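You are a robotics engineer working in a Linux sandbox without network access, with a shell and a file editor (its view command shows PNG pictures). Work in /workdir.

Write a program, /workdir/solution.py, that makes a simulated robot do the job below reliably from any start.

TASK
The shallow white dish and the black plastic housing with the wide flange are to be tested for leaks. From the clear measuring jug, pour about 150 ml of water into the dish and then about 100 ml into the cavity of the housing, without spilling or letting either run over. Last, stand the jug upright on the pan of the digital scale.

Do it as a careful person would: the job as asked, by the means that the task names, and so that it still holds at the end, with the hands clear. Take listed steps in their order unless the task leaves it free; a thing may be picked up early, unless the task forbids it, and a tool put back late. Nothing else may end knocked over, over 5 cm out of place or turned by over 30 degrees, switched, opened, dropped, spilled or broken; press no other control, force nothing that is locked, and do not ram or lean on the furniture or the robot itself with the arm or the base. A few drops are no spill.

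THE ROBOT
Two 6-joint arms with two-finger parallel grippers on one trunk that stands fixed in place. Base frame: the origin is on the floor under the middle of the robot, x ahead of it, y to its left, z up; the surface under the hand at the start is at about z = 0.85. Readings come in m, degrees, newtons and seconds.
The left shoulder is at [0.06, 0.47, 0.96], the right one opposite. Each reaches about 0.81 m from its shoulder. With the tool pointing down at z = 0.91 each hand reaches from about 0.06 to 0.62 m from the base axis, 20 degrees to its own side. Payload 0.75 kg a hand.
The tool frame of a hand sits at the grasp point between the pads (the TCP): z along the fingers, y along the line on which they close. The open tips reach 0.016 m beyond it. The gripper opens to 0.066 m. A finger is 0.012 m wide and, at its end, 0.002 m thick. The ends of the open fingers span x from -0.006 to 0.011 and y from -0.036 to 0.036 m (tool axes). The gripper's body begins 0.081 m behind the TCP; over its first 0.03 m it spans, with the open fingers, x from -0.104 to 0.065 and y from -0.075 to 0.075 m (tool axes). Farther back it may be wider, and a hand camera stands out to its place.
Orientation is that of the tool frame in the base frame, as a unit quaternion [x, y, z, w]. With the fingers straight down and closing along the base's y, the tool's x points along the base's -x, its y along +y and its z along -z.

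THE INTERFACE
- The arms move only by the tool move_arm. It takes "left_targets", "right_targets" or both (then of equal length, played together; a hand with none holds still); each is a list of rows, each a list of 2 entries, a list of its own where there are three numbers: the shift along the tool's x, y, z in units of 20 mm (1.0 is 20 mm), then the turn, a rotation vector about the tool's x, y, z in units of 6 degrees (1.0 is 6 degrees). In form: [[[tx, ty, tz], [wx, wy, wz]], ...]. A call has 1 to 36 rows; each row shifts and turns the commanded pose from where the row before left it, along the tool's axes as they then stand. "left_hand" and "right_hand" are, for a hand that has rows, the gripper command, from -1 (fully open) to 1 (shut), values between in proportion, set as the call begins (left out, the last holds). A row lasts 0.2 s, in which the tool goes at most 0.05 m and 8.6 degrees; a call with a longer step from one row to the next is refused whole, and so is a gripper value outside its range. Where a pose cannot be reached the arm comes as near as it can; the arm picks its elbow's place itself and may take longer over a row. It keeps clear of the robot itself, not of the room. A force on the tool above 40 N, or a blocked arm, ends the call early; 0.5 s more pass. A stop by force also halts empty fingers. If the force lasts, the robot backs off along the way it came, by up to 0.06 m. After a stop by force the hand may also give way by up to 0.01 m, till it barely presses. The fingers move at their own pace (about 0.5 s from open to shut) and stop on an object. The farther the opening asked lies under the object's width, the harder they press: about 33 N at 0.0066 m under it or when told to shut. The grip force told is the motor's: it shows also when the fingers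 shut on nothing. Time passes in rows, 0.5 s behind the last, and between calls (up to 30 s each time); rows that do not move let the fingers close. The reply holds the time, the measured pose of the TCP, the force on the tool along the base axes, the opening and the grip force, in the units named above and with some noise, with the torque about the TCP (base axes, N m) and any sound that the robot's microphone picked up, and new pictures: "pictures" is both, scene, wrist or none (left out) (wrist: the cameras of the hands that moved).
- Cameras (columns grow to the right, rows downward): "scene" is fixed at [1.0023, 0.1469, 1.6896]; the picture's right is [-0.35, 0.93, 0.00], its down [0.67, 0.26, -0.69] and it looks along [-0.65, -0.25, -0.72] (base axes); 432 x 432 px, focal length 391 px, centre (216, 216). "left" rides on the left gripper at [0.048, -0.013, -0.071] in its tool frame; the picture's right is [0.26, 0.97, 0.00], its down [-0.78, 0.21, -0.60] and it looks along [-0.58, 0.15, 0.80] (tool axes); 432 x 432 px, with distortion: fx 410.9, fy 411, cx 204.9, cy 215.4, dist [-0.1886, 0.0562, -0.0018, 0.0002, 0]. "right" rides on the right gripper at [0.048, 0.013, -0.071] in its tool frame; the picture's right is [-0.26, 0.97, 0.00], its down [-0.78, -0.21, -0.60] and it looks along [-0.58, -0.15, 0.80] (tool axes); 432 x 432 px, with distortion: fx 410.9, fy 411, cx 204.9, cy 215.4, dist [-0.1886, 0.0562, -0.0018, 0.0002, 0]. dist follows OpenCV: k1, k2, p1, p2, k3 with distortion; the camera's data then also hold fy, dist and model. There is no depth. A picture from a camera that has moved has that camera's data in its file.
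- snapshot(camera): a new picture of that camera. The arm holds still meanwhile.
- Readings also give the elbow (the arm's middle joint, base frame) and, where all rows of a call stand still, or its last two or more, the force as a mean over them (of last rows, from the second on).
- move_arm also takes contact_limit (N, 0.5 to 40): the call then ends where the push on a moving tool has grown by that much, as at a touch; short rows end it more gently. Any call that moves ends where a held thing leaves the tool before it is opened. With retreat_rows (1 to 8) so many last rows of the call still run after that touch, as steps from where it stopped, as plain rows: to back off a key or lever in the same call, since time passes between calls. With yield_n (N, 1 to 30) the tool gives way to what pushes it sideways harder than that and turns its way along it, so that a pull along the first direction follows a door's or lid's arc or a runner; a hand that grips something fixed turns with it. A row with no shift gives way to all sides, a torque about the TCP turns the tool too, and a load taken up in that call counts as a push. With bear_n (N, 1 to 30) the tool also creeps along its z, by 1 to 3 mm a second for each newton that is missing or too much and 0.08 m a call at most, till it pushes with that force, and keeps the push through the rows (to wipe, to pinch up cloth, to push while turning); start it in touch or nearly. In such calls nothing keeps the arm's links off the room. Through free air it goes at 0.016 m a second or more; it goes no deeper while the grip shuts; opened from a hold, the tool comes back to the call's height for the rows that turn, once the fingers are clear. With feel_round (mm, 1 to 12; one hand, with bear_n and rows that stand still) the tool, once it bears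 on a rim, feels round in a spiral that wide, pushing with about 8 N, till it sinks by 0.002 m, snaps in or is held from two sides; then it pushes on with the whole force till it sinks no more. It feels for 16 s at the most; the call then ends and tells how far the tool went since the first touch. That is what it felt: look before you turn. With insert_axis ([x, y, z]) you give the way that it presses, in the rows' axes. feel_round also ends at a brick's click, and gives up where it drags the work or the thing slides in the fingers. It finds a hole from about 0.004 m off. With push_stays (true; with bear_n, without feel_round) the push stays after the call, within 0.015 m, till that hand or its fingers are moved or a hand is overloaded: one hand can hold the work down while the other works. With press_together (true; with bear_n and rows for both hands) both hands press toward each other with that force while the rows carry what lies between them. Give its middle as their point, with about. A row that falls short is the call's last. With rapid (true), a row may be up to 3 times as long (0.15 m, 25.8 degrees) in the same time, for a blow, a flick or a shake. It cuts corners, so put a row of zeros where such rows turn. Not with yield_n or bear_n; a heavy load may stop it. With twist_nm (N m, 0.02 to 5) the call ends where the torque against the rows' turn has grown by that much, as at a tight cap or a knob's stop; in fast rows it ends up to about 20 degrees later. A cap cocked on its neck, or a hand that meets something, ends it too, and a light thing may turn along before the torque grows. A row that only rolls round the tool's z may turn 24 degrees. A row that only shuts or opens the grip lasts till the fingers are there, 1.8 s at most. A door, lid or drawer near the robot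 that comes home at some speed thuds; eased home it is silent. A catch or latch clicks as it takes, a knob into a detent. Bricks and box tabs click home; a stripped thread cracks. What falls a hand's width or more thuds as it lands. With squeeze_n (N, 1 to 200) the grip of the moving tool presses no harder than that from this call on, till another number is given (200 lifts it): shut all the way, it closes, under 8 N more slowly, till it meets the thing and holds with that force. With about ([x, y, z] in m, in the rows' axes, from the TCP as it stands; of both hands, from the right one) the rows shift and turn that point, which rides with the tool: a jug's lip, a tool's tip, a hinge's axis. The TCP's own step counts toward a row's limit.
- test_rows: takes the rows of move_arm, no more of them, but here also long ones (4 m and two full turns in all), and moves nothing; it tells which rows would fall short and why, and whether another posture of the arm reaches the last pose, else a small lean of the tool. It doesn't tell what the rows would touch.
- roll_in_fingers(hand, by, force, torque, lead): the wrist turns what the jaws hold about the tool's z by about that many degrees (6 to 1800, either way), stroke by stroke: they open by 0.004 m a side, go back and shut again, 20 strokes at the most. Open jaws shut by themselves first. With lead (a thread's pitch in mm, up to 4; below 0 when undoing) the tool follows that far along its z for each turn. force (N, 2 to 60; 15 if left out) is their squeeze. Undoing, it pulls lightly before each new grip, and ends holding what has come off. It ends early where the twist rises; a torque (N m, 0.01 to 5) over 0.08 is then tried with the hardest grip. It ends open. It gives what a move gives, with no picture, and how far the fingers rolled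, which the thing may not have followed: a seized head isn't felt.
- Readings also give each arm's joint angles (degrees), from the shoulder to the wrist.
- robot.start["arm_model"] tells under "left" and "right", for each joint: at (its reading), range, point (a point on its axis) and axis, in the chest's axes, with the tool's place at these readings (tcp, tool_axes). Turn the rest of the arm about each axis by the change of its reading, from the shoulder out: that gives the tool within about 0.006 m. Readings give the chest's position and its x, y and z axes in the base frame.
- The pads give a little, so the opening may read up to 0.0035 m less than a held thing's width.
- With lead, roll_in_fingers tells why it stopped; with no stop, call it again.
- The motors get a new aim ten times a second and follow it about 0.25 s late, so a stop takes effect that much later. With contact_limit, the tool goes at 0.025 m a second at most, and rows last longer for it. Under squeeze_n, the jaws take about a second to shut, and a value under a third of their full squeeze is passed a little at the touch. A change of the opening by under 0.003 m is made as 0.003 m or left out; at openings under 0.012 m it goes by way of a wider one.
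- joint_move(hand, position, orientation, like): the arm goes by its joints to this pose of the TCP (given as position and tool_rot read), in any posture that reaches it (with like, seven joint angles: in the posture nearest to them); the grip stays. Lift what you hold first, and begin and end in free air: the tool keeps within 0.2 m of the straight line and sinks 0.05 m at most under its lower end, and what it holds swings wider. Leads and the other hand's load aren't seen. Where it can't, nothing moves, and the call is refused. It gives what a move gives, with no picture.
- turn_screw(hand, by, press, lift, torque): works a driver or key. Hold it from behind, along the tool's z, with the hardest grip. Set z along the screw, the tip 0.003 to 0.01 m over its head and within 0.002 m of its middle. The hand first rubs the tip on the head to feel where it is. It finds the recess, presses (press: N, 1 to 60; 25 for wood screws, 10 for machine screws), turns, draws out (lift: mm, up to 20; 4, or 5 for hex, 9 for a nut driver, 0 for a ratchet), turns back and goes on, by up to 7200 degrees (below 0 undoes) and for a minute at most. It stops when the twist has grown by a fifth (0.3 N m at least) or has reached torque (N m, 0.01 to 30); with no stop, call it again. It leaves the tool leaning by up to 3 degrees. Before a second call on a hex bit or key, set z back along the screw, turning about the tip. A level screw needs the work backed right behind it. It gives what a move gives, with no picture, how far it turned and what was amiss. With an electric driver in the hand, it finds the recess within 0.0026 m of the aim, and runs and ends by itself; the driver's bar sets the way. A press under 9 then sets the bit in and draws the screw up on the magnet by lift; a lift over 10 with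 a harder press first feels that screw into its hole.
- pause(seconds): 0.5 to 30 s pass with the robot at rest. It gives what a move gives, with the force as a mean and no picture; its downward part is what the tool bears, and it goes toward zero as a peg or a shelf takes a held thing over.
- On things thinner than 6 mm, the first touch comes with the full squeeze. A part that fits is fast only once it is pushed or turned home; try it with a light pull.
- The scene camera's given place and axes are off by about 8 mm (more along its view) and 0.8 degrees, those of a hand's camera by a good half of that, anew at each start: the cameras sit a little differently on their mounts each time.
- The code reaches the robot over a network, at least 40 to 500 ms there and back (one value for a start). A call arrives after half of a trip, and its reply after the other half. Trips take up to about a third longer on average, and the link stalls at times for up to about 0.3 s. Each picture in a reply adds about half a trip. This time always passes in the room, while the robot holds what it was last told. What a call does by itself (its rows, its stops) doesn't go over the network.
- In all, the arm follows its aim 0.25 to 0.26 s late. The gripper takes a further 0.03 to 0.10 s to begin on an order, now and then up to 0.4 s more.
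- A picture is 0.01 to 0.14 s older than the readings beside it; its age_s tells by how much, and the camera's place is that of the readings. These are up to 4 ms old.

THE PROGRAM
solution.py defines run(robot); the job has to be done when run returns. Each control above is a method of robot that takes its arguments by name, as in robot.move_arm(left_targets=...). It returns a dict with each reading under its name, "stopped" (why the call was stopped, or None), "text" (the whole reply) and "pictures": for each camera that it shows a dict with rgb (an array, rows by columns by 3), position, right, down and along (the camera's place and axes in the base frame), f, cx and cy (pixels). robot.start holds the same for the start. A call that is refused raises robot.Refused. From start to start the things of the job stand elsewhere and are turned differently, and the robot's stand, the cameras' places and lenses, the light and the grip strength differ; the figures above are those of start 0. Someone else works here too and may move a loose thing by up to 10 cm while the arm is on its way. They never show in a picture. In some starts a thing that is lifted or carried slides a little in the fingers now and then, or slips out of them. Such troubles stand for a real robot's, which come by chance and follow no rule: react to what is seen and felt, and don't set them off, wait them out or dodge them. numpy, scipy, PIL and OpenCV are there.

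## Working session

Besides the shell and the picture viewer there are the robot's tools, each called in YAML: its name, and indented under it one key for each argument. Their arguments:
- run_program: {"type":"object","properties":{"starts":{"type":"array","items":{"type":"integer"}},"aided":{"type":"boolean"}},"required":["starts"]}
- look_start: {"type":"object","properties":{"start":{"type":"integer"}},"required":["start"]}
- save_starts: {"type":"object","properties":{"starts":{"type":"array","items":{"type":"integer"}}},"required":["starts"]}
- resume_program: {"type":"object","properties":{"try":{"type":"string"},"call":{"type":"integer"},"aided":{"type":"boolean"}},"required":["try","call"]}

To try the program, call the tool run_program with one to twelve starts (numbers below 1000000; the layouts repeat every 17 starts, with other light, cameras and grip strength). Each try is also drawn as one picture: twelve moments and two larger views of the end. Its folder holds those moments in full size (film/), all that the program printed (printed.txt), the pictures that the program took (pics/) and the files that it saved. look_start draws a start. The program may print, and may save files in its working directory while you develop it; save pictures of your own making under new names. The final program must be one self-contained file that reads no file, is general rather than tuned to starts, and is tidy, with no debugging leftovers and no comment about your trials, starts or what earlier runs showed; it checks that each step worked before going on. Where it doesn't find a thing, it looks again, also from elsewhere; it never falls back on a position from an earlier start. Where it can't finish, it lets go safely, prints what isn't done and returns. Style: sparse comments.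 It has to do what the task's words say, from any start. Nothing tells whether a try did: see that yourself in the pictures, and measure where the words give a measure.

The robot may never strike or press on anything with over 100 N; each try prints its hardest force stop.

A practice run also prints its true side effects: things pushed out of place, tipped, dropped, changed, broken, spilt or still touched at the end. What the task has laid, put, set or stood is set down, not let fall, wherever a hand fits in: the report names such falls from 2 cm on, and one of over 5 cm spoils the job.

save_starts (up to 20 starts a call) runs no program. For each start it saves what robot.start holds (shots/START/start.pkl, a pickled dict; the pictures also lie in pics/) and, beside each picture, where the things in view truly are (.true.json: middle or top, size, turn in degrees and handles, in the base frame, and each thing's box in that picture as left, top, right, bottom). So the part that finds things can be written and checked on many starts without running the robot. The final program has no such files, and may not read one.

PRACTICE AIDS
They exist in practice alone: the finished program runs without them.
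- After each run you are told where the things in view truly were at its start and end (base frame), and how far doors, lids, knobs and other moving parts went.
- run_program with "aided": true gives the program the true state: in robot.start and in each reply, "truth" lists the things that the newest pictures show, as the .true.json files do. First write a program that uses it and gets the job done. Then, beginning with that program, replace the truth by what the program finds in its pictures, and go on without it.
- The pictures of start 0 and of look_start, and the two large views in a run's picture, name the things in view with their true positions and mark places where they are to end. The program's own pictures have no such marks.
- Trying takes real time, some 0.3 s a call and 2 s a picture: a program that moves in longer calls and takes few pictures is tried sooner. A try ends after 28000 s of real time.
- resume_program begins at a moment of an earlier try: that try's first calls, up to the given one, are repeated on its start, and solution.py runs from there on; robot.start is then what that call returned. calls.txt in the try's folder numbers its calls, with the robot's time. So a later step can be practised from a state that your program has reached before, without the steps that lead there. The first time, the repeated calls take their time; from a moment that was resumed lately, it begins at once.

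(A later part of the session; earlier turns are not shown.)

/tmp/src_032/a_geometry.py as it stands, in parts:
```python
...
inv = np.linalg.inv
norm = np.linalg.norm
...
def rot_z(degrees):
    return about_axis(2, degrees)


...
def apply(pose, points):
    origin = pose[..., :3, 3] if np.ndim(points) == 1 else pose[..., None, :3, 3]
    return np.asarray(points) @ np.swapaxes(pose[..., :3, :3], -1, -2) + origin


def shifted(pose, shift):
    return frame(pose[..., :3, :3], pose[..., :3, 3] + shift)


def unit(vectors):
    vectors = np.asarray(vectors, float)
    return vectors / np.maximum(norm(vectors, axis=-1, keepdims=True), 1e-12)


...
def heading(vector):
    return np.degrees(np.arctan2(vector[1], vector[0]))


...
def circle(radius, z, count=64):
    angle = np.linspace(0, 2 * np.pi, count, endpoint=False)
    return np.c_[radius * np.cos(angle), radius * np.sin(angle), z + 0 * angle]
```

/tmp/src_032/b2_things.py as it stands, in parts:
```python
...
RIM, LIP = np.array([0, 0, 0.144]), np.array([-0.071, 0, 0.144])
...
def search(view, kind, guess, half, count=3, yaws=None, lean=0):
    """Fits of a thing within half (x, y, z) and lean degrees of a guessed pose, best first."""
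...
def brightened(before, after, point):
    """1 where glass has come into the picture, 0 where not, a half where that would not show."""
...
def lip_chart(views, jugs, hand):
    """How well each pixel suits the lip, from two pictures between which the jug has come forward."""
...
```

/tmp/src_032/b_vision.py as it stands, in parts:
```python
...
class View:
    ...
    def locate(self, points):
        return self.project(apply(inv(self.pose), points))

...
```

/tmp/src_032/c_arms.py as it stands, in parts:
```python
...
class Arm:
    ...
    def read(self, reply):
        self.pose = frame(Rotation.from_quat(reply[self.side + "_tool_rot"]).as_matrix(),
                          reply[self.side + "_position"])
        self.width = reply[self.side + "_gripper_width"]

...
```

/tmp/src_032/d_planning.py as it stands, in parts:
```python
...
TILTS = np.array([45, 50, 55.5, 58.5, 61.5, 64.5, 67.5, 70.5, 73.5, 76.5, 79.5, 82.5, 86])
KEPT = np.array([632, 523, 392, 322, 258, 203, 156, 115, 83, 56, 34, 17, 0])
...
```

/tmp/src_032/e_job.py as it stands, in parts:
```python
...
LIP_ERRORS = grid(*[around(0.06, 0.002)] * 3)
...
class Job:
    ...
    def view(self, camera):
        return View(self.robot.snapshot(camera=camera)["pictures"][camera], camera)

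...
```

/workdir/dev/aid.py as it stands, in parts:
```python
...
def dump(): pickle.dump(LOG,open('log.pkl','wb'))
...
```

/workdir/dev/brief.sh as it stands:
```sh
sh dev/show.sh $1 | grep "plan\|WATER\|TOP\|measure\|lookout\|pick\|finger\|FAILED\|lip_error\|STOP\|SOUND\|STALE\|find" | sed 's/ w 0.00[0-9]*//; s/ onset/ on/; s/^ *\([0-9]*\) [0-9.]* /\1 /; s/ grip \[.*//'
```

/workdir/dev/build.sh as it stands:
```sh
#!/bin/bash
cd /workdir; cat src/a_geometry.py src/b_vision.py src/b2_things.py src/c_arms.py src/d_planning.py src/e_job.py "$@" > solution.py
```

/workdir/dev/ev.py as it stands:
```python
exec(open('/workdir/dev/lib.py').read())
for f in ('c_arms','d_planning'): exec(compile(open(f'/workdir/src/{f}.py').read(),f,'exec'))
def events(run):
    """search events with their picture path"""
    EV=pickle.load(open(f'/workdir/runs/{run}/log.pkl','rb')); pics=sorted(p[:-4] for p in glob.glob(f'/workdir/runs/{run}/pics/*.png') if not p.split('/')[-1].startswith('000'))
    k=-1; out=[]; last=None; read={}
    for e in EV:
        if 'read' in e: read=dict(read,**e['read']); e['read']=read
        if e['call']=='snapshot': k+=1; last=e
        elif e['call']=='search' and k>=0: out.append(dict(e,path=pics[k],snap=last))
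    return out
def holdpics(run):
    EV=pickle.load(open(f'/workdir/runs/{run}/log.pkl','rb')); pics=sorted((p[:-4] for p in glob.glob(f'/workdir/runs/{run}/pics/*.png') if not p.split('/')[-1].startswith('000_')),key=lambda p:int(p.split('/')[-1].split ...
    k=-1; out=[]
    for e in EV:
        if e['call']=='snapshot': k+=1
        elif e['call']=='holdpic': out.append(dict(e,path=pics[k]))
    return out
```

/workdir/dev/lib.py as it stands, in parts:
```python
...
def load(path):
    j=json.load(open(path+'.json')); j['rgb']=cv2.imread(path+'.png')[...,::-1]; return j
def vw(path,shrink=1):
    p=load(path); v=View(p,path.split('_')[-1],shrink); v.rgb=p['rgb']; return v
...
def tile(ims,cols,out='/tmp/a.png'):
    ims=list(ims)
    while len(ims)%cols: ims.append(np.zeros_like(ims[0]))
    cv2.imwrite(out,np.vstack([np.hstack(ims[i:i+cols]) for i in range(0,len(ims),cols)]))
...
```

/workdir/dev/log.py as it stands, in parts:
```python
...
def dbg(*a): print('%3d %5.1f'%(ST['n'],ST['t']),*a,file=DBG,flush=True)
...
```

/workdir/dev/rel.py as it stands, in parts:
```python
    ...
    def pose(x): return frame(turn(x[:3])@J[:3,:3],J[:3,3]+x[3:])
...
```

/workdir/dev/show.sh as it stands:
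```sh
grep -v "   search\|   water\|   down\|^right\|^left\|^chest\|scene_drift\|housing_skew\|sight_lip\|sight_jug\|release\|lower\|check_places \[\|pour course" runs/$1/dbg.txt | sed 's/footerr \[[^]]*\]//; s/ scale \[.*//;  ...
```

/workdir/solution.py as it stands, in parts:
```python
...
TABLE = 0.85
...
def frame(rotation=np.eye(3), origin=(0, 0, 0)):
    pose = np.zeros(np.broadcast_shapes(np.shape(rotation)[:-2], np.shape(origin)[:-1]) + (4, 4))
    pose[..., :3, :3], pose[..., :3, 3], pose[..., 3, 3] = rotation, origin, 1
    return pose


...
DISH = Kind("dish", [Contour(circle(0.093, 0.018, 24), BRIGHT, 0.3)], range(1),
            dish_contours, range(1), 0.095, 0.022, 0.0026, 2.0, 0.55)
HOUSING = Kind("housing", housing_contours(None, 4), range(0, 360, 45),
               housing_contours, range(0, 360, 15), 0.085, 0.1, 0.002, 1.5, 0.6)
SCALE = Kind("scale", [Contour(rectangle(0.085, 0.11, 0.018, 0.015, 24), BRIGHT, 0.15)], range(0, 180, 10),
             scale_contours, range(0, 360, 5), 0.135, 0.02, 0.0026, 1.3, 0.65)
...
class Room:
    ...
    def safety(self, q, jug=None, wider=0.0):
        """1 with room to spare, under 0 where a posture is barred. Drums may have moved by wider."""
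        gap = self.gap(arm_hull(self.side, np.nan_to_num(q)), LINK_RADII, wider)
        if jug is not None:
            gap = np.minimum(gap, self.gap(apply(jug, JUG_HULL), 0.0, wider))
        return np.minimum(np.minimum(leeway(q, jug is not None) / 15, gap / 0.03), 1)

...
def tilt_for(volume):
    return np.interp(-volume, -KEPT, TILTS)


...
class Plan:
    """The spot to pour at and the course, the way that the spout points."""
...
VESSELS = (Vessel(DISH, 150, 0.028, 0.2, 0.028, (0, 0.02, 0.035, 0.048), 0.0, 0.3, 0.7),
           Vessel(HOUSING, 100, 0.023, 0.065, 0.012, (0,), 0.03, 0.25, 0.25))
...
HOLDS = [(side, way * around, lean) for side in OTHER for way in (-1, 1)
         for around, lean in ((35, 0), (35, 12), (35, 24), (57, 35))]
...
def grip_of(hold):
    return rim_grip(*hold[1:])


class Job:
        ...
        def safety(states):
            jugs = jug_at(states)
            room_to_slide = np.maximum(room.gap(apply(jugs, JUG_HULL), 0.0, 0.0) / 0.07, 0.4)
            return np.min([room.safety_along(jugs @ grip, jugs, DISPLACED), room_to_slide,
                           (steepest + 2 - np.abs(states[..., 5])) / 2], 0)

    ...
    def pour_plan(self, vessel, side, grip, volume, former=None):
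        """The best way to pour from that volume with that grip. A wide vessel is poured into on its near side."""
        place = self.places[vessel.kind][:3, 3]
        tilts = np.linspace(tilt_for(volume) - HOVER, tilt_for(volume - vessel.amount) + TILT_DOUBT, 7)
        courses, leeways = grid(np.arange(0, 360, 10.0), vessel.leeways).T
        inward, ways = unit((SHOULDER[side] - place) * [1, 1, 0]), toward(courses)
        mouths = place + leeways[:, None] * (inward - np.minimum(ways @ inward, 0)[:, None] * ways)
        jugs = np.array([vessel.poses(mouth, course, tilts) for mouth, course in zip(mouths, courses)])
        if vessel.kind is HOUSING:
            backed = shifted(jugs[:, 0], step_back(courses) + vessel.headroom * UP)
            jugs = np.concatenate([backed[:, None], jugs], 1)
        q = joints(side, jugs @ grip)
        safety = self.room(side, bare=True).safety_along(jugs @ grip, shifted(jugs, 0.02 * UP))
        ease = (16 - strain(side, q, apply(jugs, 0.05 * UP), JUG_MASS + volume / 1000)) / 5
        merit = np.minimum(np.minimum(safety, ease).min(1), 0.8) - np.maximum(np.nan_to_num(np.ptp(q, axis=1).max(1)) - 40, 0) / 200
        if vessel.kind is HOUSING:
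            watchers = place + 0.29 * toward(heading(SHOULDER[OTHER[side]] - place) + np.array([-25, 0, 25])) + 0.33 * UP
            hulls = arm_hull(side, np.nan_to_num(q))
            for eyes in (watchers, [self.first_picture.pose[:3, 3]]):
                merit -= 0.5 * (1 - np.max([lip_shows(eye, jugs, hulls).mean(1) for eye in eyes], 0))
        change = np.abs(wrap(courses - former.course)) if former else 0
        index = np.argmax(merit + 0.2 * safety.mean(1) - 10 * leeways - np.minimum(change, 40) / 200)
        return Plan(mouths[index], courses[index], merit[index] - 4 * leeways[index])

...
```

```bash
cd /workdir; sh dev/brief.sh 033_start135 | cut -c1-170; echo; sh dev/show.sh 033_start130 | grep "plan\|lip_error\|FAILED\|STALE\|find\|sight_lip\|skew\|pick\|check_pl" | sed 's/ w 0.00[0-9]*//; s/^ *\([0-9]*\) [0-9.]* /\1 /' | cut -c1-170 | sed -n '7,48p'
```

```text
0 STALE jug [22.3 68.6 0. ]
0 STALE dish [-96.8 20.8 0. ]
8 find ('jug', array([-2.6, 10.6]))
8 pick ('right', -35, 12) jug [-2.6 10.6]
17 pick ('right', -35, 12) rt 2.5 tt 2 liperr [-2.2 3.3 -3.8] 
25 finger 1.0
25 measure V=329.1 rt 6.9 tt 6 liperr [-1.3 -7.8 5.9]
25 plan course 100 off [0. 0.] merit 0.80 on 58.2 goal 66.0 lag -5.0
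27 check_places FAILED the dish has been moved
31 find ('dish', array([ 7.1, 12.3]))
39 measure V=332.0 rt 0.6 tt 2 liperr [-0.2 -7.9 4.5]
39 plan course 110 off [-32.6 -11.9] merit 0.66 on 58.1 goal 66.0 lag -5.0
44 lookout None
46 TOP rt 60.9 tt 58 liperr [-1.6 -6. -7.6] mouth [ 27. -23.4] lipz 96
54 measure V=323.7 rt 1.1 tt 2 liperr [ 0.5 -7.2 2.2]
54 plan course 110 off [-32.6 -11.9] merit 0.66 on 58.4 goal 66.2 lag 2.5
61 lookout 355
75 WATER 62.03 23 362 0.054 rt 62.0 tt 59 
78 TOP rt 70.2 tt 68 liperr [ 0.9 -5.8 -8.1] mouth [ 25.6 -18.8] lipz 80
86 measure V=156.3 rt 1.0 tt 2 liperr [ 1.5 -7.2 3.6]
86 STALE housing [ 31.4 -71.2 0. ]

26 find ('dish', array([15.6, 5.2]))
33 plan course 120 off [-41.5 -24. ] merit 0.59 onset 58.1 goal 66.0 lag -5.0
51 plan course 120 off [-41.5 -24. ] merit 0.61 onset 58.1 goal 66.1 lag 2.6
69 plan course 120 off [-30.3 -17.5] merit 0.55 onset 64.4 goal 66.2 lag 3.3
85 STALE housing [76.3 63.1 0. ]
104 pick ('left', -35, 24) rt 0.6 tt 3 liperr [ 0.2 2.3 -0.6] 
112 plan course 40 off [0. 0.] merit 0.27 onset 66.5 goal 74.8 lag -5.0
114 check_places FAILED the housing has been moved
118 find ('housing', array([ 1.2, -5.6]))
147 pick ('left', 35, 24) rt 0.8 tt 1 liperr [ 4.4 7.3 -6.7] 
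155 plan course 250 off [0. 0.] merit 0.63 onset 66.6 goal 74.8 lag -5.0
172 lip_error [ 6. 10. 6.] true [ 6. -9.6 12.8]
180 lip_error [-4. -4. 16.] true [ 9.9 -11.5 14.2]
195 lip_error [ 4. -10. 14.] true [ 4.8 -8.9 14.7]
203 lip_error [ -4. -10. 22.] true [ 11.6 -12. 14.1]
207 find ('housing', array([ 3.8, -9. ]))
215 plan course 250 off [0. 0.] merit 0.41 onset 66.5 goal 74.8 lag -5.0
225 lip_error [-6. -6. 18.] true [ 8. -9.2 7.9]
239 lip_error [0. 6. 4.] true [ 8.1 -10. 9.5]
247 lip_error [-2. -6. 18.] true [ 11.2 -10.5 8.3]
262 lip_error [-10. -6. 16.] true [ 10.3 -10.4 8.7]
306 plan course 250 off [0. 0.] merit 0.41 onset 71.4 goal 75.1 lag 2.4
323 lip_error [ 2. 10. 2.] true [ 2.3 -2.5 6.7]
331 lip_error [-4. -6. 12.] true [ 4.2 -3.3 5.5]
339 lip_error [-10. -16. 20.] true [ 3.7 -3.9 7.5]
347 lip_error [-10. -26. 22.] true [ 8.4 -6.7 8.4]
351 find ('housing', array([ 4. , -9.2]))
358 plan course 250 off [0. 0.] merit 0.41 onset 71.3 goal 75.1 lag -5.0
368 lip_error [-10. -10. 14.] true [ 3.7 -5.6 6.5]
383 lip_error [ 4. -26. 20.] true [ 7.6 -7.3 6.6]
391 lip_error [-4. 4. 2.] true [ 8.4 -8.1 8.6]
399 lip_error [ -6. -10. 14.] true [ 3.2 -5.8 6.7]
403 find ('housing', array([ 3.9, -9.1]))
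411 plan course 250 off [0. 0.] merit 0.44 onset 71.3 goal 75.1 lag -5.0
421 lip_error [-10. -8. 14.] true [ 4.7 -5. 6.3]
435 lip_error [ 2. 12. 0.] true [ 4.4 -4.2 6.7]
443 lip_error [-4. -6. 12.] true [ 4.6 -4.1 5.3]
451 lip_error [-10. -12. 16.] true [ 4.6 -4.8 6.6]
467 plan course 250 off [0. 0.] merit 0.43 onset 71.5 goal 75.3 lag -1.5
484 lip_error [ 0. 12. 0.] true [ 8.7 -5.1 6. ]
492 lip_error [-4. -6. 14.] true [ 8.5 -4.9 5.8]
508 lip_error [-8. -8. 14.] true [ 3.2 -3.1 6.8]
```

```bash
cd /workdir && sh dev/show.sh 033_start130 | grep "lip_error\|sight_lip\| az \|skew" | sed 's/^ *\([0-9]*\) [0-9.]* /\1 /' | grep -v skew | cut -c1-150 | sed -n '1,22p'; grep -n "def lip_chart" -A32 src/*.py | cut -d- -f3- | cut -c1-130; cat dev/show.sh; ls dev
```

```text
172 lip_error [ 6. 10. 6.] true [ 6. -9.6 12.8]
180 lip_error [-4. -4. 16.] true [ 9.9 -11.5 14.2]
195 lip_error [ 4. -10. 14.] true [ 4.8 -8.9 14.7]
203 lip_error [ -4. -10. 22.] true [ 11.6 -12. 14.1]
225 lip_error [-6. -6. 18.] true [ 8. -9.2 7.9]
239 lip_error [0. 6. 4.] true [ 8.1 -10. 9.5]
247 lip_error [-2. -6. 18.] true [ 11.2 -10.5 8.3]
262 lip_error [-10. -6. 16.] true [ 10.3 -10.4 8.7]
323 lip_error [ 2. 10. 2.] true [ 2.3 -2.5 6.7]
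331 lip_error [-4. -6. 12.] true [ 4.2 -3.3 5.5]
339 lip_error [-10. -16. 20.] true [ 3.7 -3.9 7.5]
347 lip_error [-10. -26. 22.] true [ 8.4 -6.7 8.4]
368 lip_error [-10. -10. 14.] true [ 3.7 -5.6 6.5]
383 lip_error [ 4. -26. 20.] true [ 7.6 -7.3 6.6]
391 lip_error [-4. 4. 2.] true [ 8.4 -8.1 8.6]
399 lip_error [ -6. -10. 14.] true [ 3.2 -5.8 6.7]
421 lip_error [-10. -8. 14.] true [ 4.7 -5. 6.3]
435 lip_error [ 2. 12. 0.] true [ 4.4 -4.2 6.7]
443 lip_error [-4. -6. 12.] true [ 4.6 -4.1 5.3]
451 lip_error [-10. -12. 16.] true [ 4.6 -4.8 6.6]
484 lip_error [ 0. 12. 0.] true [ 8.7 -5.1 6. ]
492 lip_error [-4. -6. 14.] true [ 8.5 -4.9 5.8]
src/b2_things.py:187:def lip_chart(views, jugs, hand):
    """How well each pixel suits the lip, from two pictures between which the jug has come forward."""
    view, lip = views[1], apply(jugs[1], LIP)
    centre, per_metre = view.locate(lip), view.focal[0] / norm(lip - view.pose[:3, 3])
    glass = brightened(*views, lip)
    rows, cols = np.indices(glass.shape)
    weight = np.exp(-0.5 * (np.hypot(cols - centre[0], rows - centre[1]) / (0.045 * per_metre)) ** 2)
    for *middle, radius in hand:
        u, v = view.locate(middle)
        weight[np.hypot(cols - u, rows - v) < radius * view.focal[0] / norm(middle - view.pose[:3, 3])] = 0
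    half, band, charts = int(0.1 * per_metre), disc(int(0.014 * per_metre)), []
    for angles in grid(*[around(5, 5)] * 3):
        turned = frame(turn(np.radians(angles)), LIP) @ frame(origin=-LIP)
        old, new = (silhouette(view, jug @ turned) for jug in jugs)
        inside = new > old
        outside = cv2.dilate(inside.astype(np.uint8), band) > (old | new)
        kernel = sum(sign * weight * part / (np.sum(weight * part) + (0.008 * per_metre) ** 2)
                     for sign, part in ((1, inside), (-1, outside)))
        kernel = cv2.getRectSubPix(kernel.astype(np.float32), (2 * half + 1,) * 2, tuple(centre))
        charts.append(cv2.filter2D(glass, -1, kernel) - 0.0003 * angles @ angles)
    return np.max(charts, 0)


class Lookout:
    """Watches the plain inside of a vessel for the first water, which is brighter than black and darker than white."""

    def __init__(self, view, inside, black):
        self.camera, self.sign = view.camera, 1 if black else -1
        self.band, self.step, self.margin = (0.55, 0.4, disc(3)) if black else (0.12, 0.028, disc(2))
        self.inside = np.zeros(view.gray.shape, np.uint8)
        cv2.fillConvexPoly(self.inside, cv2.convexHull(np.rint(view.locate(inside)).astype(np.int32)), 1)
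        self.inside &= view.free & (np.max(view.picture["rgb"], 2) < 255)
        self.remember(view)
grep -v "   search\|   water\|   down\|^right\|^left\|^chest\|scene_drift\|housing_skew\|sight_lip\|sight_jug\|release\|lower\|check_places \[\|pour course" runs/$1/dbg.txt | sed 's/footerr \[[^]]*\]//; s/ scale \[.*//; s/ q \[.*//; s/read tilt/rt/; s/| true tilt/tt/; s/ rot \[[^]]*\]//; s/mouth ahead.left/mouth/; s/  */ /g' | cut -c1-170
aid.py
allposts.py
base.py
brief.sh
build.sh
calj.pkl
calj.py
calj2.pkl
calj2.py
cam.py
dry.sh
e1.py
e2.py
e3.py
e4.py
e5.py
e6.py
esc.py
ev.py
fake.py
joint.py
lcd.py
lcd2.py
lib.py
lipv.py
log.py
mont.py
moved.py
pairs.py
puddles.py
rel.py
show.sh
spill_exp.py
spill_view.py
stale.py
stream.py
sub.py
tilted.py
trace.py
weigh.py
```

```bash
cd /workdir && grep "lip_error\|sight_lip" runs/033_start130/dbg.txt | sed 's/^ *\([0-9]*\) *[0-9.]* /\1 /' | cut -c1-130 | sed -n '1,22p'; cat dev/lipv.py | cut -c1-220; echo; cat dev/pairs.py | cut -c1-220; sed -n '/^def brightened/,/^def lip_chart/p' src/b2_things.py
```

```text
165 sight_lip az 146 el 43 s 0.65 az 47 el 34 s 0.77 | joint 0.53 0.73 cos 0.28
172 sight_lip az 146 el 43 s 0.66 az 91 el 37 s 0.72 | joint 0.66 0.71 cos 0.74
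172 lip_error [ 6. 10.  6.] true [ 6.  -9.6 12.8]
180 sight_lip az 147 el 43 s 0.72 az 46 el 34 s 0.75 | joint 0.61 0.73 cos 0.27
180 lip_error [-4. -4. 16.] true [  9.9 -11.5  14.2]
188 sight_lip az 147 el 43 s 0.73 az 47 el 34 s 0.70 | joint 0.59 0.68 cos 0.28
195 sight_lip az 147 el 43 s 0.72 az 3 el 19 s 0.59 | joint 0.64 0.56 cos -0.34
195 lip_error [  4. -10.  14.] true [ 4.8 -8.9 14.7]
203 sight_lip az 147 el 43 s 0.65 az 45 el 32 s 0.79 | joint 0.59 0.79 cos 0.24
203 lip_error [ -4. -10.  22.] true [ 11.6 -12.   14.1]
225 sight_lip az 147 el 43 s 0.66 az 46 el 34 s 0.82 | joint 0.55 0.80 cos 0.27
225 lip_error [-6. -6. 18.] true [ 8.  -9.2  7.9]
232 sight_lip az 147 el 43 s 0.75 az 46 el 34 s 0.79 | joint 0.60 0.71 cos 0.28
239 sight_lip az 147 el 43 s 0.75 az 91 el 37 s 0.64 | joint 0.72 0.64 cos 0.74
239 lip_error [0. 6. 4.] true [  8.1 -10.    9.5]
247 sight_lip az 147 el 43 s 0.74 az 47 el 35 s 0.82 | joint 0.62 0.79 cos 0.28
247 lip_error [-2. -6. 18.] true [ 11.2 -10.5   8.3]
255 sight_lip az 147 el 43 s 0.71 az 47 el 32 s 0.81 | joint 0.56 0.80 cos 0.26
262 sight_lip az 147 el 43 s 0.72 az 4 el 19 s 0.74 | joint 0.63 0.70 cos -0.33
262 lip_error [-10.  -6.  16.] true [ 10.3 -10.4   8.7]
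316 sight_lip az 146 el 43 s 0.68 az 48 el 26 s 0.69 | joint 0.52 0.67 cos 0.21
323 sight_lip az 146 el 43 s 0.68 az 90 el 31 s 0.76 | joint 0.67 0.76 cos 0.69
exec(open('/workdir/dev/ev.py').read())
ims=[]
for run in sys.argv[2:]:
    ev=events(run)
    for a,b in zip(ev,ev[1:]):
        if a['kind']=='housing' and a['cam']!='scene' and b['kind']=='jug' and b['n']==a['n']:
            v=vw(b['path']); S=Sighting(v,b['pose'],np.zeros(0),np.ones(1),np.ones(1))
            ims.append(draw(v,S,rim_contours,1,label='%s n%d q%.2f'%(run[4:],b['n'],b['q'])))
s=eval('np.s_[%s]'%sys.argv[1]); print(len(ims)); tile(ims[s],3)

exec(open('/workdir/dev/ev.py').read())
def pairs(run):
    EV=pickle.load(open(f'/workdir/runs/{run}/log.pkl','rb')); pics=sorted(p[:-4] for p in glob.glob(f'/workdir/runs/{run}/pics/*.png') if not p.split('/')[-1].startswith('000'))
    k=-1; out=[]; read={}; J=[]
    for e in EV:
        if 'read' in e: read=dict(read,**e['read'])
        if e['call']=='snapshot':
            k+=1
            if e['hold']: h=e['hold'][0]; J.append(frame(Rotation.from_quat(read[h+'_tool_rot']).as_matrix(),read[h+'_position'])@inv(e['grip']))
        elif e['call']=='search' and e['kind']=='housing': H=e
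        elif e['call']=='pair' and len(e['true']): out.append(dict(e,run=run,paths=pics[k-1:k+1],jugs=np.array(J[-2:]),housing=H['pose'],hq=H['q'],true=e['true']/1000))
    return out
def skew_of(d,view):
    mouth=apply(d['known'],FLANGE[:3,3]); eye,seen=view.pose[:3,3],apply(d['housing'],FLANGE[:3,3]); ray=unit(mouth-eye)
    return frame(turn(np.cross(ray,unit(seen-eye))),seen)@frame(origin=-mouth),ray
def show(view,pose,model,label='',gain=250):
    im=cv2.cvtColor(np.clip(128+gain*view.gray,0,255).astype(np.uint8),cv2.COLOR_GRAY2BGR)
    if pose is not None:
      for C in model(apply(inv(pose),view.pose[:3,3])):
        for p in view.project(apply(inv(view.pose)@pose,C.points))[::2]:
            if np.abs(p).max()<2000: cv2.circle(im,tuple(int(round(c*16)) for c in p),10,(0,0,255),-1,cv2.LINE_AA,4)
    cv2.putText(im,label,(4,16),0,0.5,(0,255,255),1,cv2.LINE_AA); return im
def brightened(before, after, point):
    """1 where glass has come into the picture, 0 where not, a half where that would not show."""
    shift = np.subtract(*(view.locate(point) for view in (after, before)))
    old = cv2.warpAffine(before.gray, np.c_[np.eye(2), shift], before.gray.shape[::-1], borderMode=cv2.BORDER_REPLICATE)
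    change = cv2.GaussianBlur(after.gray - old, (0, 0), 0.8)
    glass = np.clip((change - np.median(change) - 0.04) / 0.08, 0, 1)
    blind = (old > np.median(old) + 0.6) | (after.free == 0)
    return np.where(blind, np.maximum(glass, 0.5), glass).astype(np.float32)


def lip_chart(views, jugs, hand):
```

```bash
cd /workdir && cat > dev/charts.py <<'EOF'
exec(open('/workdir/dev/ev.py').read())
def sights(run):
    EV=pickle.load(open(f'/workdir/runs/{run}/log.pkl','rb')); pics=sorted((p[:-4] for p in glob.glob(f'/workdir/runs/{run}/pics/*.png') if not p.split('/')[-1].startswith('000_')),key=lambda p:int(p.split('/')[-1].split('_')[0]))
    k=-1; out=[]; cur=[]; H={}
    for e in EV:
        if e['call']=='snapshot': k+=1
        elif e['call']=='chart': cur.append(dict(e,paths=[pics[k-3],pics[k-1]] if e['cam']=='scene' else [pics[k-2],pics[k]]))
        elif e['call']=='sight': out.append(dict(e,run=run,charts=cur)); cur=[]
    return out
def true_px(s,c,view):
    J=shifted(s['jug'],s['expected']); skew=c['jugs'][1]@inv(J)
    return view.locate(apply(skew,apply(s['jug'],LIP)+s['true']/1000))
if __name__=='__main__':
    ims=[]
    for s in sights(sys.argv[1]):
        if str(s['n']) not in sys.argv[2:]: continue
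        for c in s['charts']:
            V=[vw(p) for p in c['paths']]; C=lip_chart(V,c['jugs'],c['hand']); lip=apply(c['jugs'][1],LIP); ctr=V[1].locate(lip); pm=V[1].focal[0]/norm(lip-V[1].pose[:3,3]); h=int(0.1*pm)
            t=true_px(s,c,V[1]); rr,cc=np.indices(C.shape); Cm=np.where(np.hypot(cc-ctr[0],rr-ctr[1])<0.06*pm,C,-9); m=np.unravel_index(Cm.argmax(),C.shape)[::-1]
            for im in (V[1].picture['rgb'][...,::-1],cv2.cvtColor((255*brightened(*V,lip)).astype(np.uint8),8),cv2.cvtColor((255*np.clip(C,0,1)).astype(np.uint8),8)):
                z=300/(2*h); M=np.array([[z,0,150-z*ctr[0]],[0,z,150-z*ctr[1]]]); im=cv2.warpAffine(np.ascontiguousarray(im),M,(300,300),flags=cv2.INTER_CUBIC)
                for p,col in ((t,(0,255,0)),(m,(0,0,255))): cv2.circle(im,tuple(int(x) for x in M@[*p,1]),3,col,-1)
                ims.append(im)
    tile(ims,6)
EOF
python dev/charts.py 033_start130 180 172 339 347
```

```text
(no output)
```

View /tmp/a.png

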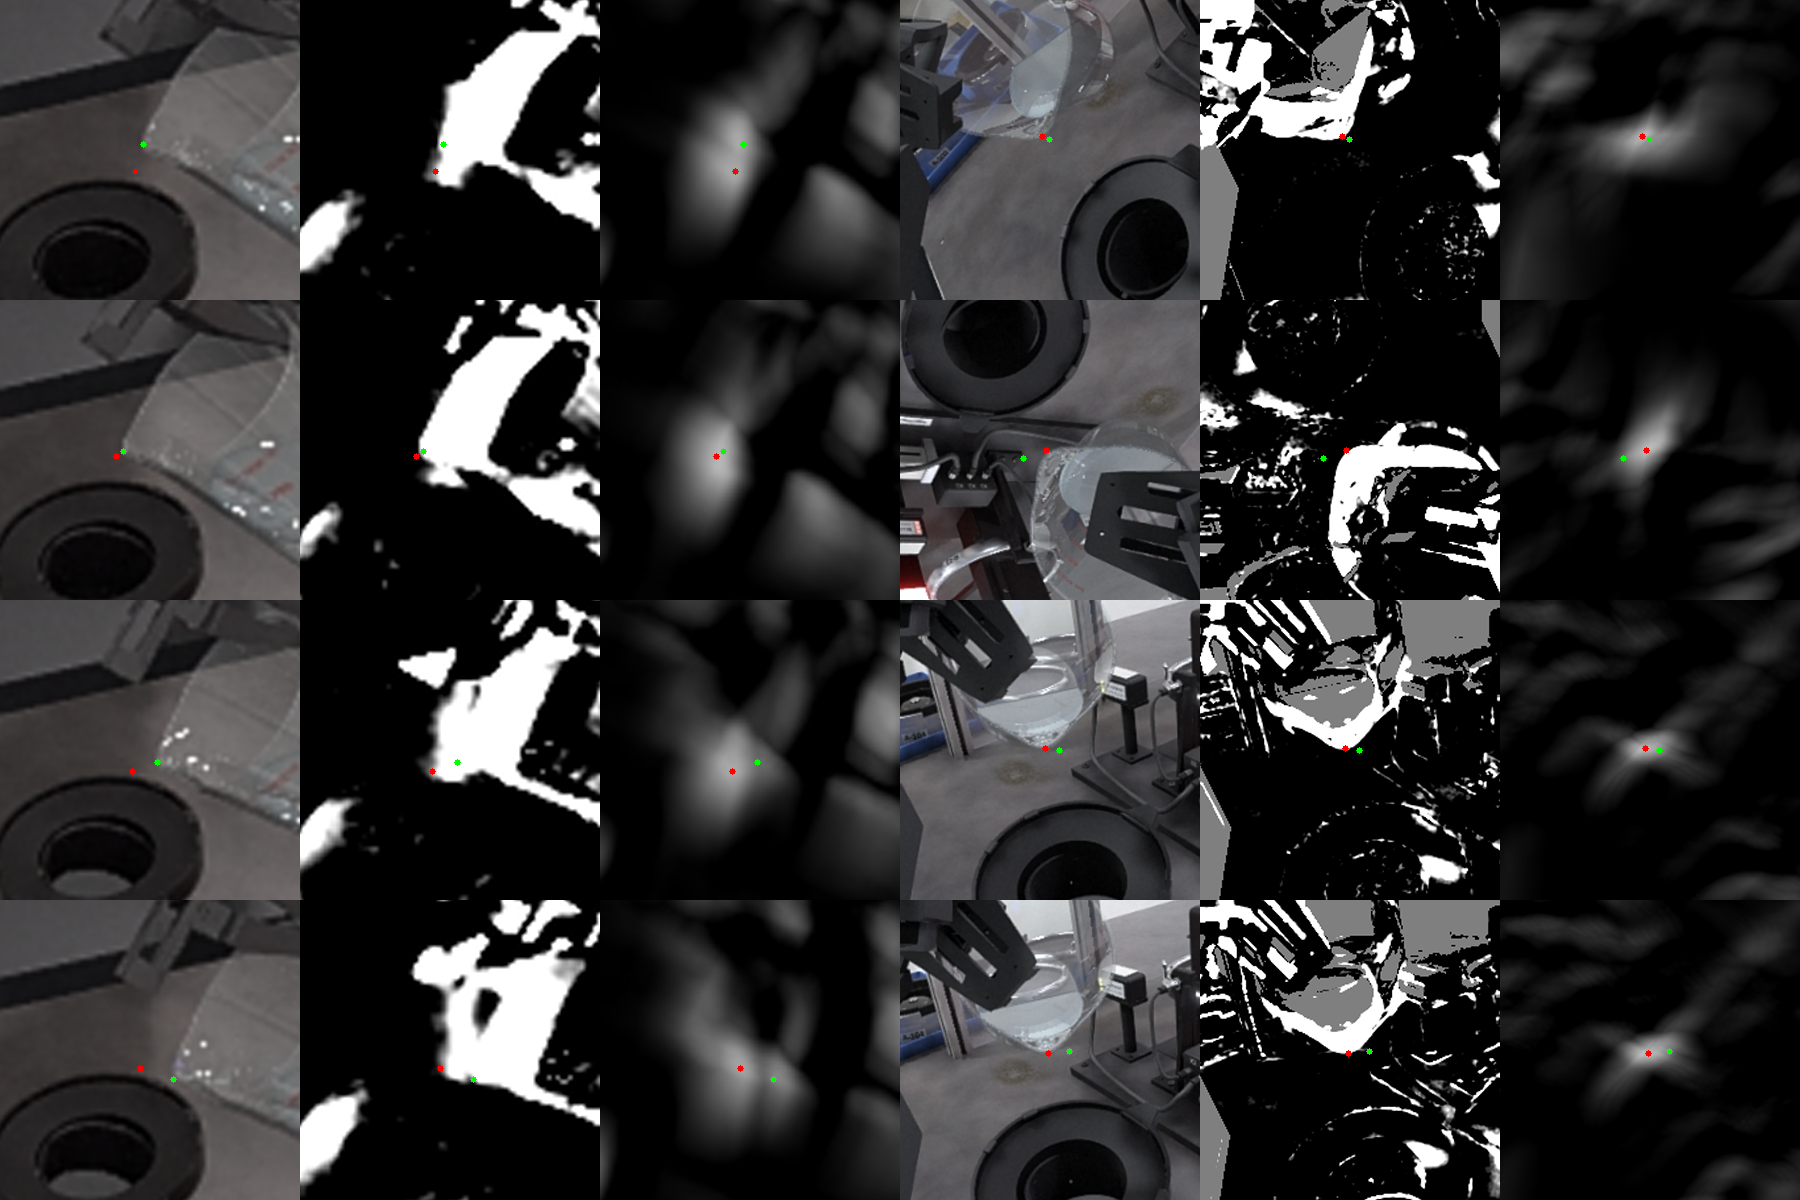

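```bash
cd /workdir && cat > dev/chart_eval.py <<'EOF'
import sys; variant=sys.argv[1]; __name__='x'
exec(open('/workdir/dev/charts.py').read())
import os
def make(variant):
    def brightened(before, after, point):
        centre=after.locate(point); shift = centre-before.locate(point)
        old = cv2.warpAffine(before.gray, np.c_[np.eye(2), shift], before.gray.shape[::-1], borderMode=cv2.BORDER_REPLICATE)
        change = cv2.GaussianBlur(after.gray - old, (0, 0), 0.8); change-=np.median(change)
        rows,cols=np.indices(change.shape); near=np.hypot(cols-centre[0],rows-centre[1])<0.05*after.focal[0]/norm(point-after.pose[:3,3])
        full=np.percentile(change[near],88); FULL.append(full)
        lo,hi={'base':(0.04,0.12),'a':(max(0.04,0.25*full),max(0.12,0.75*full)),'b':(max(0.04,0.35*full),max(0.12,0.6*full)),'c':(0.04,max(0.12,0.7*full))}[variant]
        glass = np.clip((change - lo) / (hi-lo), 0, 1)
        blind = (old > np.median(old) + 0.6) | (after.free == 0)
        return np.where(blind, np.maximum(glass, 0.5), glass).astype(np.float32)
    return brightened
FULL=[]
lip_chart.__globals__['brightened']=make(variant)
out=[]
for d in sorted(glob.glob('/workdir/runs/02[3-6]_*')+glob.glob('/workdir/runs/03[23]_*')):
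    run=os.path.basename(d)
    if not os.path.exists(d+'/log.pkl'): continue
    S=[s for s in sights(run) if len(s['charts'])==2 and len(s['true'])]
    for s in S[:(14 if run=='033_start130' else 3)]:
        J=shifted(s['jug'],s['expected']); lip=apply(J,LIP); sc=[]; e2=[]; rays=[]
        for c in s['charts']:
            V=[vw(p) for p in c['paths']]; C=lip_chart(V,c['jugs'],c['hand']); skew=c['jugs'][1]@inv(J)
            x=map_coordinates(C,V[1].locate(apply(skew,lip+LIP_ERRORS)).T[::-1],order=1); sc.append(x)
            ray=unit(apply(skew,lip)-V[1].pose[:3,3]); e=s['expected']+LIP_ERRORS[np.argmax(x)]-s['true']/1000; e2.append(1000*norm(e-ray*(e@ray))); rays.append(ray)
        k=np.argmax(sc[0]+sc[1]); both=sc[0][k],sc[1][k]
        ok=rays[0]@rays[1]<0.85 and min(both)>0.45 and sc[0].max()+sc[1].max()<sum(both)+0.15
        err=(1000*(s['expected']+LIP_ERRORS[k])-s['true'])@rot_z(heading(J[:3,2]))
        out.append((run,s['n'],ok,*err,*e2,*both,*FULL[-2:]))
pickle.dump(out,open(f'/tmp/ce_{variant}.pkl','wb'))
EOF
cat > /tmp/ce.py <<'EOF'
import pickle,numpy as np,sys
np.set_printoptions(precision=2,suppress=True,linewidth=200)
for v in sys.argv[1:]:
    o=pickle.load(open(f'/tmp/ce_{v}.pkl','rb')); A=np.array([x[2:] for x in o],float); bad=np.array([x[0]=='033_start130' for x in o])
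    for name,m in (('rest',~bad),('130',bad)):
        B=A[m]; ok=B[:,0]>0; h=np.hypot(B[ok,1],B[ok,2])
        print(v,name,'n',m.sum(),'ok',ok.sum(),'mean',B[ok,1:4].mean(0),'sd',B[ok,1:4].std(0),'h90/max %.1f %.1f'%(np.percentile(h,90),h.max()),'percam med',np.median(B[:,4:6],0),'p90',np.percentile(B[:,4:6],90,0),'score',np.median(B[:,6:8],0),'full',np.percentile(B[:,8],[10,50,90]),np.percentile(B[:,9],[10,50,90]))
EOF
time (OMP_NUM_THREADS=1 python dev/chart_eval.py base & OMP_NUM_THREADS=1 python dev/chart_eval.py a; wait; OMP_NUM_THREADS=1 python dev/chart_eval.py b & OMP_NUM_THREADS=1 python dev/chart_eval.py c; wait); python /tmp/ce.py base a b c
```

```text
Traceback (most recent call last):
  File "/workdir/dev/chart_eval.py", line 27, in <module>
    x=map_coordinates(C,V[1].locate(apply(skew,lip+LIP_ERRORS)).T[::-1],order=1); sc.append(x)
                                                   ^^^^^^^^^^
NameError: name 'LIP_ERRORS' is not defined
Traceback (most recent call last):
  File "/workdir/dev/chart_eval.py", line 27, in <module>
    x=map_coordinates(C,V[1].locate(apply(skew,lip+LIP_ERRORS)).T[::-1],order=1); sc.append(x)
                                                   ^^^^^^^^^^
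NameError: name 'LIP_ERRORS' is not defined
Traceback (most recent call last):
  File "/workdir/dev/chart_eval.py", line 27, in <module>
    x=map_coordinates(C,V[1].locate(apply(skew,lip+LIP_ERRORS)).T[::-1],order=1); sc.append(x)
                                                   ^^^^^^^^^^
NameError: name 'LIP_ERRORS' is not defined
Traceback (most recent call last):
  File "/workdir/dev/chart_eval.py", line 27, in <module>
    x=map_coordinates(C,V[1].locate(apply(skew,lip+LIP_ERRORS)).T[::-1],order=1); sc.append(x)
                                                   ^^^^^^^^^^
NameError: name 'LIP_ERRORS' is not defined

real	0m1.885s
user	0m3.218s
sys	0m0.225s
Traceback (most recent call last):
  File "/tmp/ce.py", line 4, in <module>
    o=pickle.load(open(f'/tmp/ce_{v}.pkl','rb')); A=np.array([x[2:] for x in o],float); bad=np.array([x[0]=='033_start130' for x in o])
                  ~~~~^^^^^^^^^^^^^^^^^^^^^^^^^
FileNotFoundError: [Errno 2] No such file or directory: '/tmp/ce_base.pkl'
```

```bash
cd /workdir && sed -i 's/^FULL=\[\]/FULL=[]; LIP_ERRORS=grid(*[around(0.06,0.002)]*3)/' dev/chart_eval.py; time (OMP_NUM_THREADS=1 python dev/chart_eval.py base & OMP_NUM_THREADS=1 python dev/chart_eval.py a; wait; OMP_NUM_THREADS=1 python dev/chart_eval.py b & OMP_NUM_THREADS=1 python dev/chart_eval.py c; wait); python /tmp/ce.py base a b c
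```

```text
base rest n 73 ok 72 mean [ 1.33 -1.8   1.43] sd [3.51 5.4  3.83] h90/max 10.5 18.3 percam med [4.07 6.32] p90 [ 7.73 12.11] score [0.79 0.74] full [0.26 0.5  0.84] [0.23 0.34 0.7 ]
base 130 n 14 ok 9 mean [ 4.97 -6.74  7.9 ] sd [7.16 9.12 4.81] h90/max 17.8 25.5 percam med [ 8.44 12.53] p90 [20.57 17.97] score [0.61 0.72] full [0.23 0.25 0.3 ] [0.27 0.35 0.43]
a rest n 73 ok 70 mean [ 0.15 -1.78  1.29] sd [2.92 5.4  3.89] h90/max 11.5 18.3 percam med [3.56 5.81] p90 [ 9.41 12.87] score [0.72 0.68] full [0.26 0.5  0.84] [0.23 0.34 0.7 ]
a 130 n 14 ok 12 mean [ 4.13 -7.22  7.12] sd [6.01 8.12 4.01] h90/max 20.5 21.5 percam med [ 6.31 13.99] p90 [14.24 18.36] score [0.62 0.69] full [0.23 0.25 0.3 ] [0.27 0.35 0.43]
b rest n 73 ok 70 mean [ 0.19 -1.75  1.32] sd [2.97 5.26 3.94] h90/max 8.7 18.3 percam med [3.68 5.81] p90 [ 8.35 12.91] score [0.75 0.69] full [0.26 0.5  0.84] [0.23 0.34 0.7 ]
b 130 n 14 ok 11 mean [ 3.21 -6.39  6.72] sd [5.68 7.81 4.05] h90/max 15.5 21.5 percam med [ 6.31 13.99] p90 [14.24 18.36] score [0.65 0.69] full [0.23 0.25 0.3 ] [0.27 0.35 0.43]
c rest n 73 ok 72 mean [ 0.68 -1.72  1.4 ] sd [2.83 5.13 3.61] h90/max 8.6 18.3 percam med [3.7 5.8] p90 [ 8.36 12.31] score [0.74 0.7 ] full [0.26 0.5  0.84] [0.23 0.34 0.7 ]
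c 130 n 14 ok 12 mean [ 5.09 -7.41  7.96] sd [6.74 8.4  4.2 ] h90/max 21.2 25.5 percam med [ 5.37 14.67] p90 [15.75 17.88] score [0.62 0.71] full [0.23 0.25 0.3 ] [0.27 0.35 0.43]
real	2m33.804s
user	4m54.758s
sys	0m4.618s
```

```bash
cd /workdir && cat > dev/lags.py <<'EOF'
exec(open('/workdir/dev/ev.py').read())
import re,os
rows=[]
for d in sorted(glob.glob('runs/02[4-6]_*')+glob.glob('runs/03[2-9]_*')+glob.glob('runs/04*')):
    if not os.path.exists(d+'/dbg.txt'): continue
    cur=None; V=None; rt=None
    for l in open(d+'/dbg.txt'):
        if 'plan course' in l: m=re.search(r'onset (\S+) goal (\S+) lag (\S+)',l); cur=dict(run=d[5:],V0=V,rt0=rt,on=float(m[1]),goal=float(m[2]),lag=float(m[3]),w=None,h=False,prev=None,plain=0)
        elif cur and 'lip_error' in l: cur['h']=True
        elif cur and re.search(r' lookout \d',l): cur['plain']=int(l.split()[-1])
        elif cur and '  watch ' in l: cur['prev']=float(l.split()[3])
        elif cur and ' WATER ' in l: w=float(l.split()[3]); cur['w']=(w+(cur['prev'] or w-0.5))/2; cur['n']=int(l.split()[4])
        elif cur and ' TOP ' in l: cur['top']=float(re.search(r'read tilt (\S+)',l)[1])
        elif 'measure V=' in l:
            V=float(re.search(r'V=(\S+)',l)[1]); rt=float(re.search(r'read tilt (\S+)',l)[1])
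            if cur and 'top' in cur: cur['V1']=V; cur['rt1']=rt; rows.append(cur)
            cur=None
for h in (False,True):
    print('housing' if h else 'dish','watch: plain, n, ml over goal')
    R=[r for r in rows if r['h']==h and r['w']]; over=lambda r: np.interp(r['goal'],TILTS,KEPT)-r['V1']
    print(' '.join('%d/%d:%+.0f'%(r['plain'],r['n'],over(r)) for r in sorted(R,key=lambda r:r['plain'])))
    print(' top-ups (lag known): ',' '.join('%+.0f'%over(r) for r in sorted((r for r in rows if r['h']==h and not r['w'] and r['lag']>-4.9),key=over)))
EOF
python dev/lags.py
```

```text
dish watch: plain, n, ml over goal
355/23:+20 753/5:+9 781/61:+2 862/15:-11 884/105:-5 937/24:+0 1025/47:-3 1320/30:-99 1387/10:-7 1450/64:+4 1486/74:+0 1750/98:-14 1785/25:-2 1798/189:-11 1884/17:-19 1981/7:-11 2024/157:-5 2064/9:-6 2073/17:+6 2141/73:-10 2372/138:+4 2424/69:-12 2451/135:+0 2529/17:+1 2594/5:-28 2647/44:-2 2677/7:+7 2801/191:-2 2864/108:-17 2994/82:-5 3093/100:-5
 top-ups (lag known):  -27 -21 -13 -13 -11 -9 -8 -8 -4 -3 -2 -1 -1 +0 +1 +1 +1 +2 +6 +27 +76
housing watch: plain, n, ml over goal
1062/86:+25 1504/331:+5 1507/140:+19 1508/50:+18 1740/184:+6 1759/53:-4 1885/284:+1 1900/185:-0 1905/29:+6 1906/172:+2 1950/243:-1 1997/41:+0 2006/37:-4 2008/206:+12 2018/219:-2 2027/109:-4 2044/79:-5 2078/221:+5 2083/327:-0 2103/24:-4 2117/72:-6 2240/257:-1 2276/204:+3 2359/115:+3 2402/507:-4 2449/280:-2 2572/300:+5 2615/40:-19 2764/364:-4 2771/445:+3 2812/21:-1 2831/232:+3 2838/392:+3 2841/66:-21 2867/554:+6 2869/151:-4 2912/254:-4 2922/234:-4 2942/279:+4 2947/329:+3 2966/83:-21 3210/165:-0 3242/22:-34
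 top-ups (lag known):  -34 -33 -23 -18 -16 +3 +8 +16
```

```bash
cd /workdir && sh dev/build.sh && cat > /tmp/reach.py <<'EOF'
exec(open('/workdir/solution.py').read())
import pickle,sys
class R: start=pickle.load(open('/workdir/shots/16/start.pkl','rb'))
j=Job(R()); j.places={SCALE:frame(origin=[0.325,-0.142,TABLE]),DISH:frame(origin=[0.585,-0.2,TABLE])}
for x in (0.3,0.36,0.42,0.48,0.54):
    row=[]
    for y in (-0.03,0.01,0.05,0.1,0.2,0.3,0.4):
        j.places[HOUSING]=frame(origin=[x,y,TABLE])
        m={h:j.pour_plan(VESSELS[1],h[0],grip_of(h),165).merit for h in HOLDS}; b=max(m,key=m.get); row.append('%5.2f %s%3d/%-2d'%(m[b],b[0][0],b[1],b[2]))
    print(x,' | '.join(row))
EOF
python /tmp/reach.py
```

```text
0.3  0.76 l 35/24 |  0.76 l 35/12 |  0.77 l 35/12 |  0.78 l 35/12 |  0.79 l 35/24 |  0.79 l 35/0  |  0.76 l 35/24
0.36  0.74 l 35/24 |  0.76 l 35/24 |  0.77 l 35/24 |  0.78 l 35/24 |  0.78 l 35/12 |  0.79 l 35/24 |  0.77 l 35/24
0.42  0.31 r-35/24 |  0.70 l 35/24 |  0.70 l 35/24 |  0.71 l 35/24 |  0.74 l 35/24 |  0.75 l 35/24 |  0.75 l 35/24
0.48 -0.02 r-35/24 | -0.12 l 57/35 |  0.17 l-35/24 |  0.31 l 35/24 |  0.59 l 35/12 |  0.65 l 35/0  |  0.66 l 35/0 
0.54 -0.36 r-57/35 | -1.06 l 57/35 | -0.35 l-57/35 | -0.22 l-35/24 |  0.18 l 35/24 |  0.46 l 35/24 |  0.50 l 35/12
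```

```bash
cd /workdir && cat >> dev/lags.py <<'EOF'
if len(sys.argv)>1:
    for r in rows:
        o=np.interp(r['goal'],TILTS,KEPT)-r['V1']
        if r['h'] and o>10: print(r['run'],'V %.0f>%.0f'%(r['V0'],r['V1']),'on %.1f water %s top %.1f'%(r['on'],r['w'] and round(r['w'],1),r['top']),'lag by level %.1f'%(r['top']-tilt_for(r['V1'])),'rt before/after %.1f %.1f'%(r['rt0'],r['rt1']),r['plain'])
EOF
python dev/lags.py 1 | tail -5; cat > /tmp/reach2.py <<'EOF'
src=open('/workdir/solution.py').read()
src=src.replace("        return Plan(mouths[index], courses[index], merit[index] - 4 * leeways[index])","        hard=np.minimum(safety,ease).min(1); k=np.argmax(hard); D[:]=[hard[k],safety[k].min(),ease[k].min(),merit[k],courses[k]]\n        return Plan(mouths[index], courses[index], merit[index] - 4 * leeways[index])")
D=[]; exec(src)
import pickle,sys
class R: start=pickle.load(open('/workdir/shots/16/start.pkl','rb'))
j=Job(R()); j.places={SCALE:frame(origin=[0.325,-0.142,TABLE]),DISH:frame(origin=[0.585,-0.2,TABLE])}
for x,y in ((0.48,-0.03),(0.48,0.01),(0.48,0.05),(0.48,0.1),(0.54,0.05),(0.54,0.1),(0.54,0.2)):
    j.places[HOUSING]=frame(origin=[x,y,TABLE]); out=[]
    for h in HOLDS: j.pour_plan(VESSELS[1],h[0],grip_of(h),165); out.append((round(D[0],2),h,np.round(D[1:],2).tolist()))
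    print(x,y,[(float(a),b,c) for a,b,c in sorted(out)[-2:]])
EOF
python /tmp/reach2.py
```

```text
024_start51 V 72>49 on 73.3 water 76.6 top 79.2 lag by level 1.7 rt before/after 0.4 0.1 1507
024_start53 V 99>70 on 71.3 water 77.9 top 79.6 lag by level 4.6 rt before/after 4.0 0.3 1062
024_start58 V 85>68 on 72.3 water 73.2 top 75.4 lag by level 0.2 rt before/after 2.9 2.0 1508
024_start60 V 64>51 on 74.1 water None top 78.5 lag by level 1.3 rt before/after 0.2 0.8 0
024_start65 V 153>57 on 67.7 water 74.0 top 82.4 lag by level 6.0 rt before/after 5.8 3.5 2008
0.48 -0.03 [(0.51, ('right', -35, 24), [0.87, 0.51, -0.02, 140.0]), (0.51, ('right', 35, 24), [0.83, 0.51, -0.32, 320.0])]
0.48 0.01 [(0.43, ('right', -57, 35), [0.43, 0.57, -0.19, 140.0]), (0.43, ('right', 57, 35), [0.43, 0.55, -0.33, 300.0])]
0.48 0.05 [(0.43, ('left', 57, 35), [0.43, 0.5, 0.11, 250.0]), (0.84, ('left', -35, 24), [0.91, 0.84, 0.17, 40.0])]
0.48 0.1 [(0.77, ('left', -35, 12), [0.91, 0.77, 0.12, 40.0]), (0.91, ('left', -35, 24), [0.91, 1.03, 0.27, 30.0])]
0.54 0.05 [(-0.68, ('left', 57, 35), [-0.68, 0.22, -0.95, 240.0]), (0.43, ('left', -57, 35), [0.43, 0.57, -0.35, 50.0])]
0.54 0.1 [(0.43, ('left', -57, 35), [0.43, 1.08, -0.37, 50.0]), (0.57, ('left', -35, 24), [0.9, 0.57, -0.22, 50.0])]
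0.54 0.2 [(0.91, ('left', -35, 12), [0.91, 0.95, -0.03, 50.0]), (0.91, ('left', -35, 24), [0.91, 1.09, 0.1, 40.0])]
```

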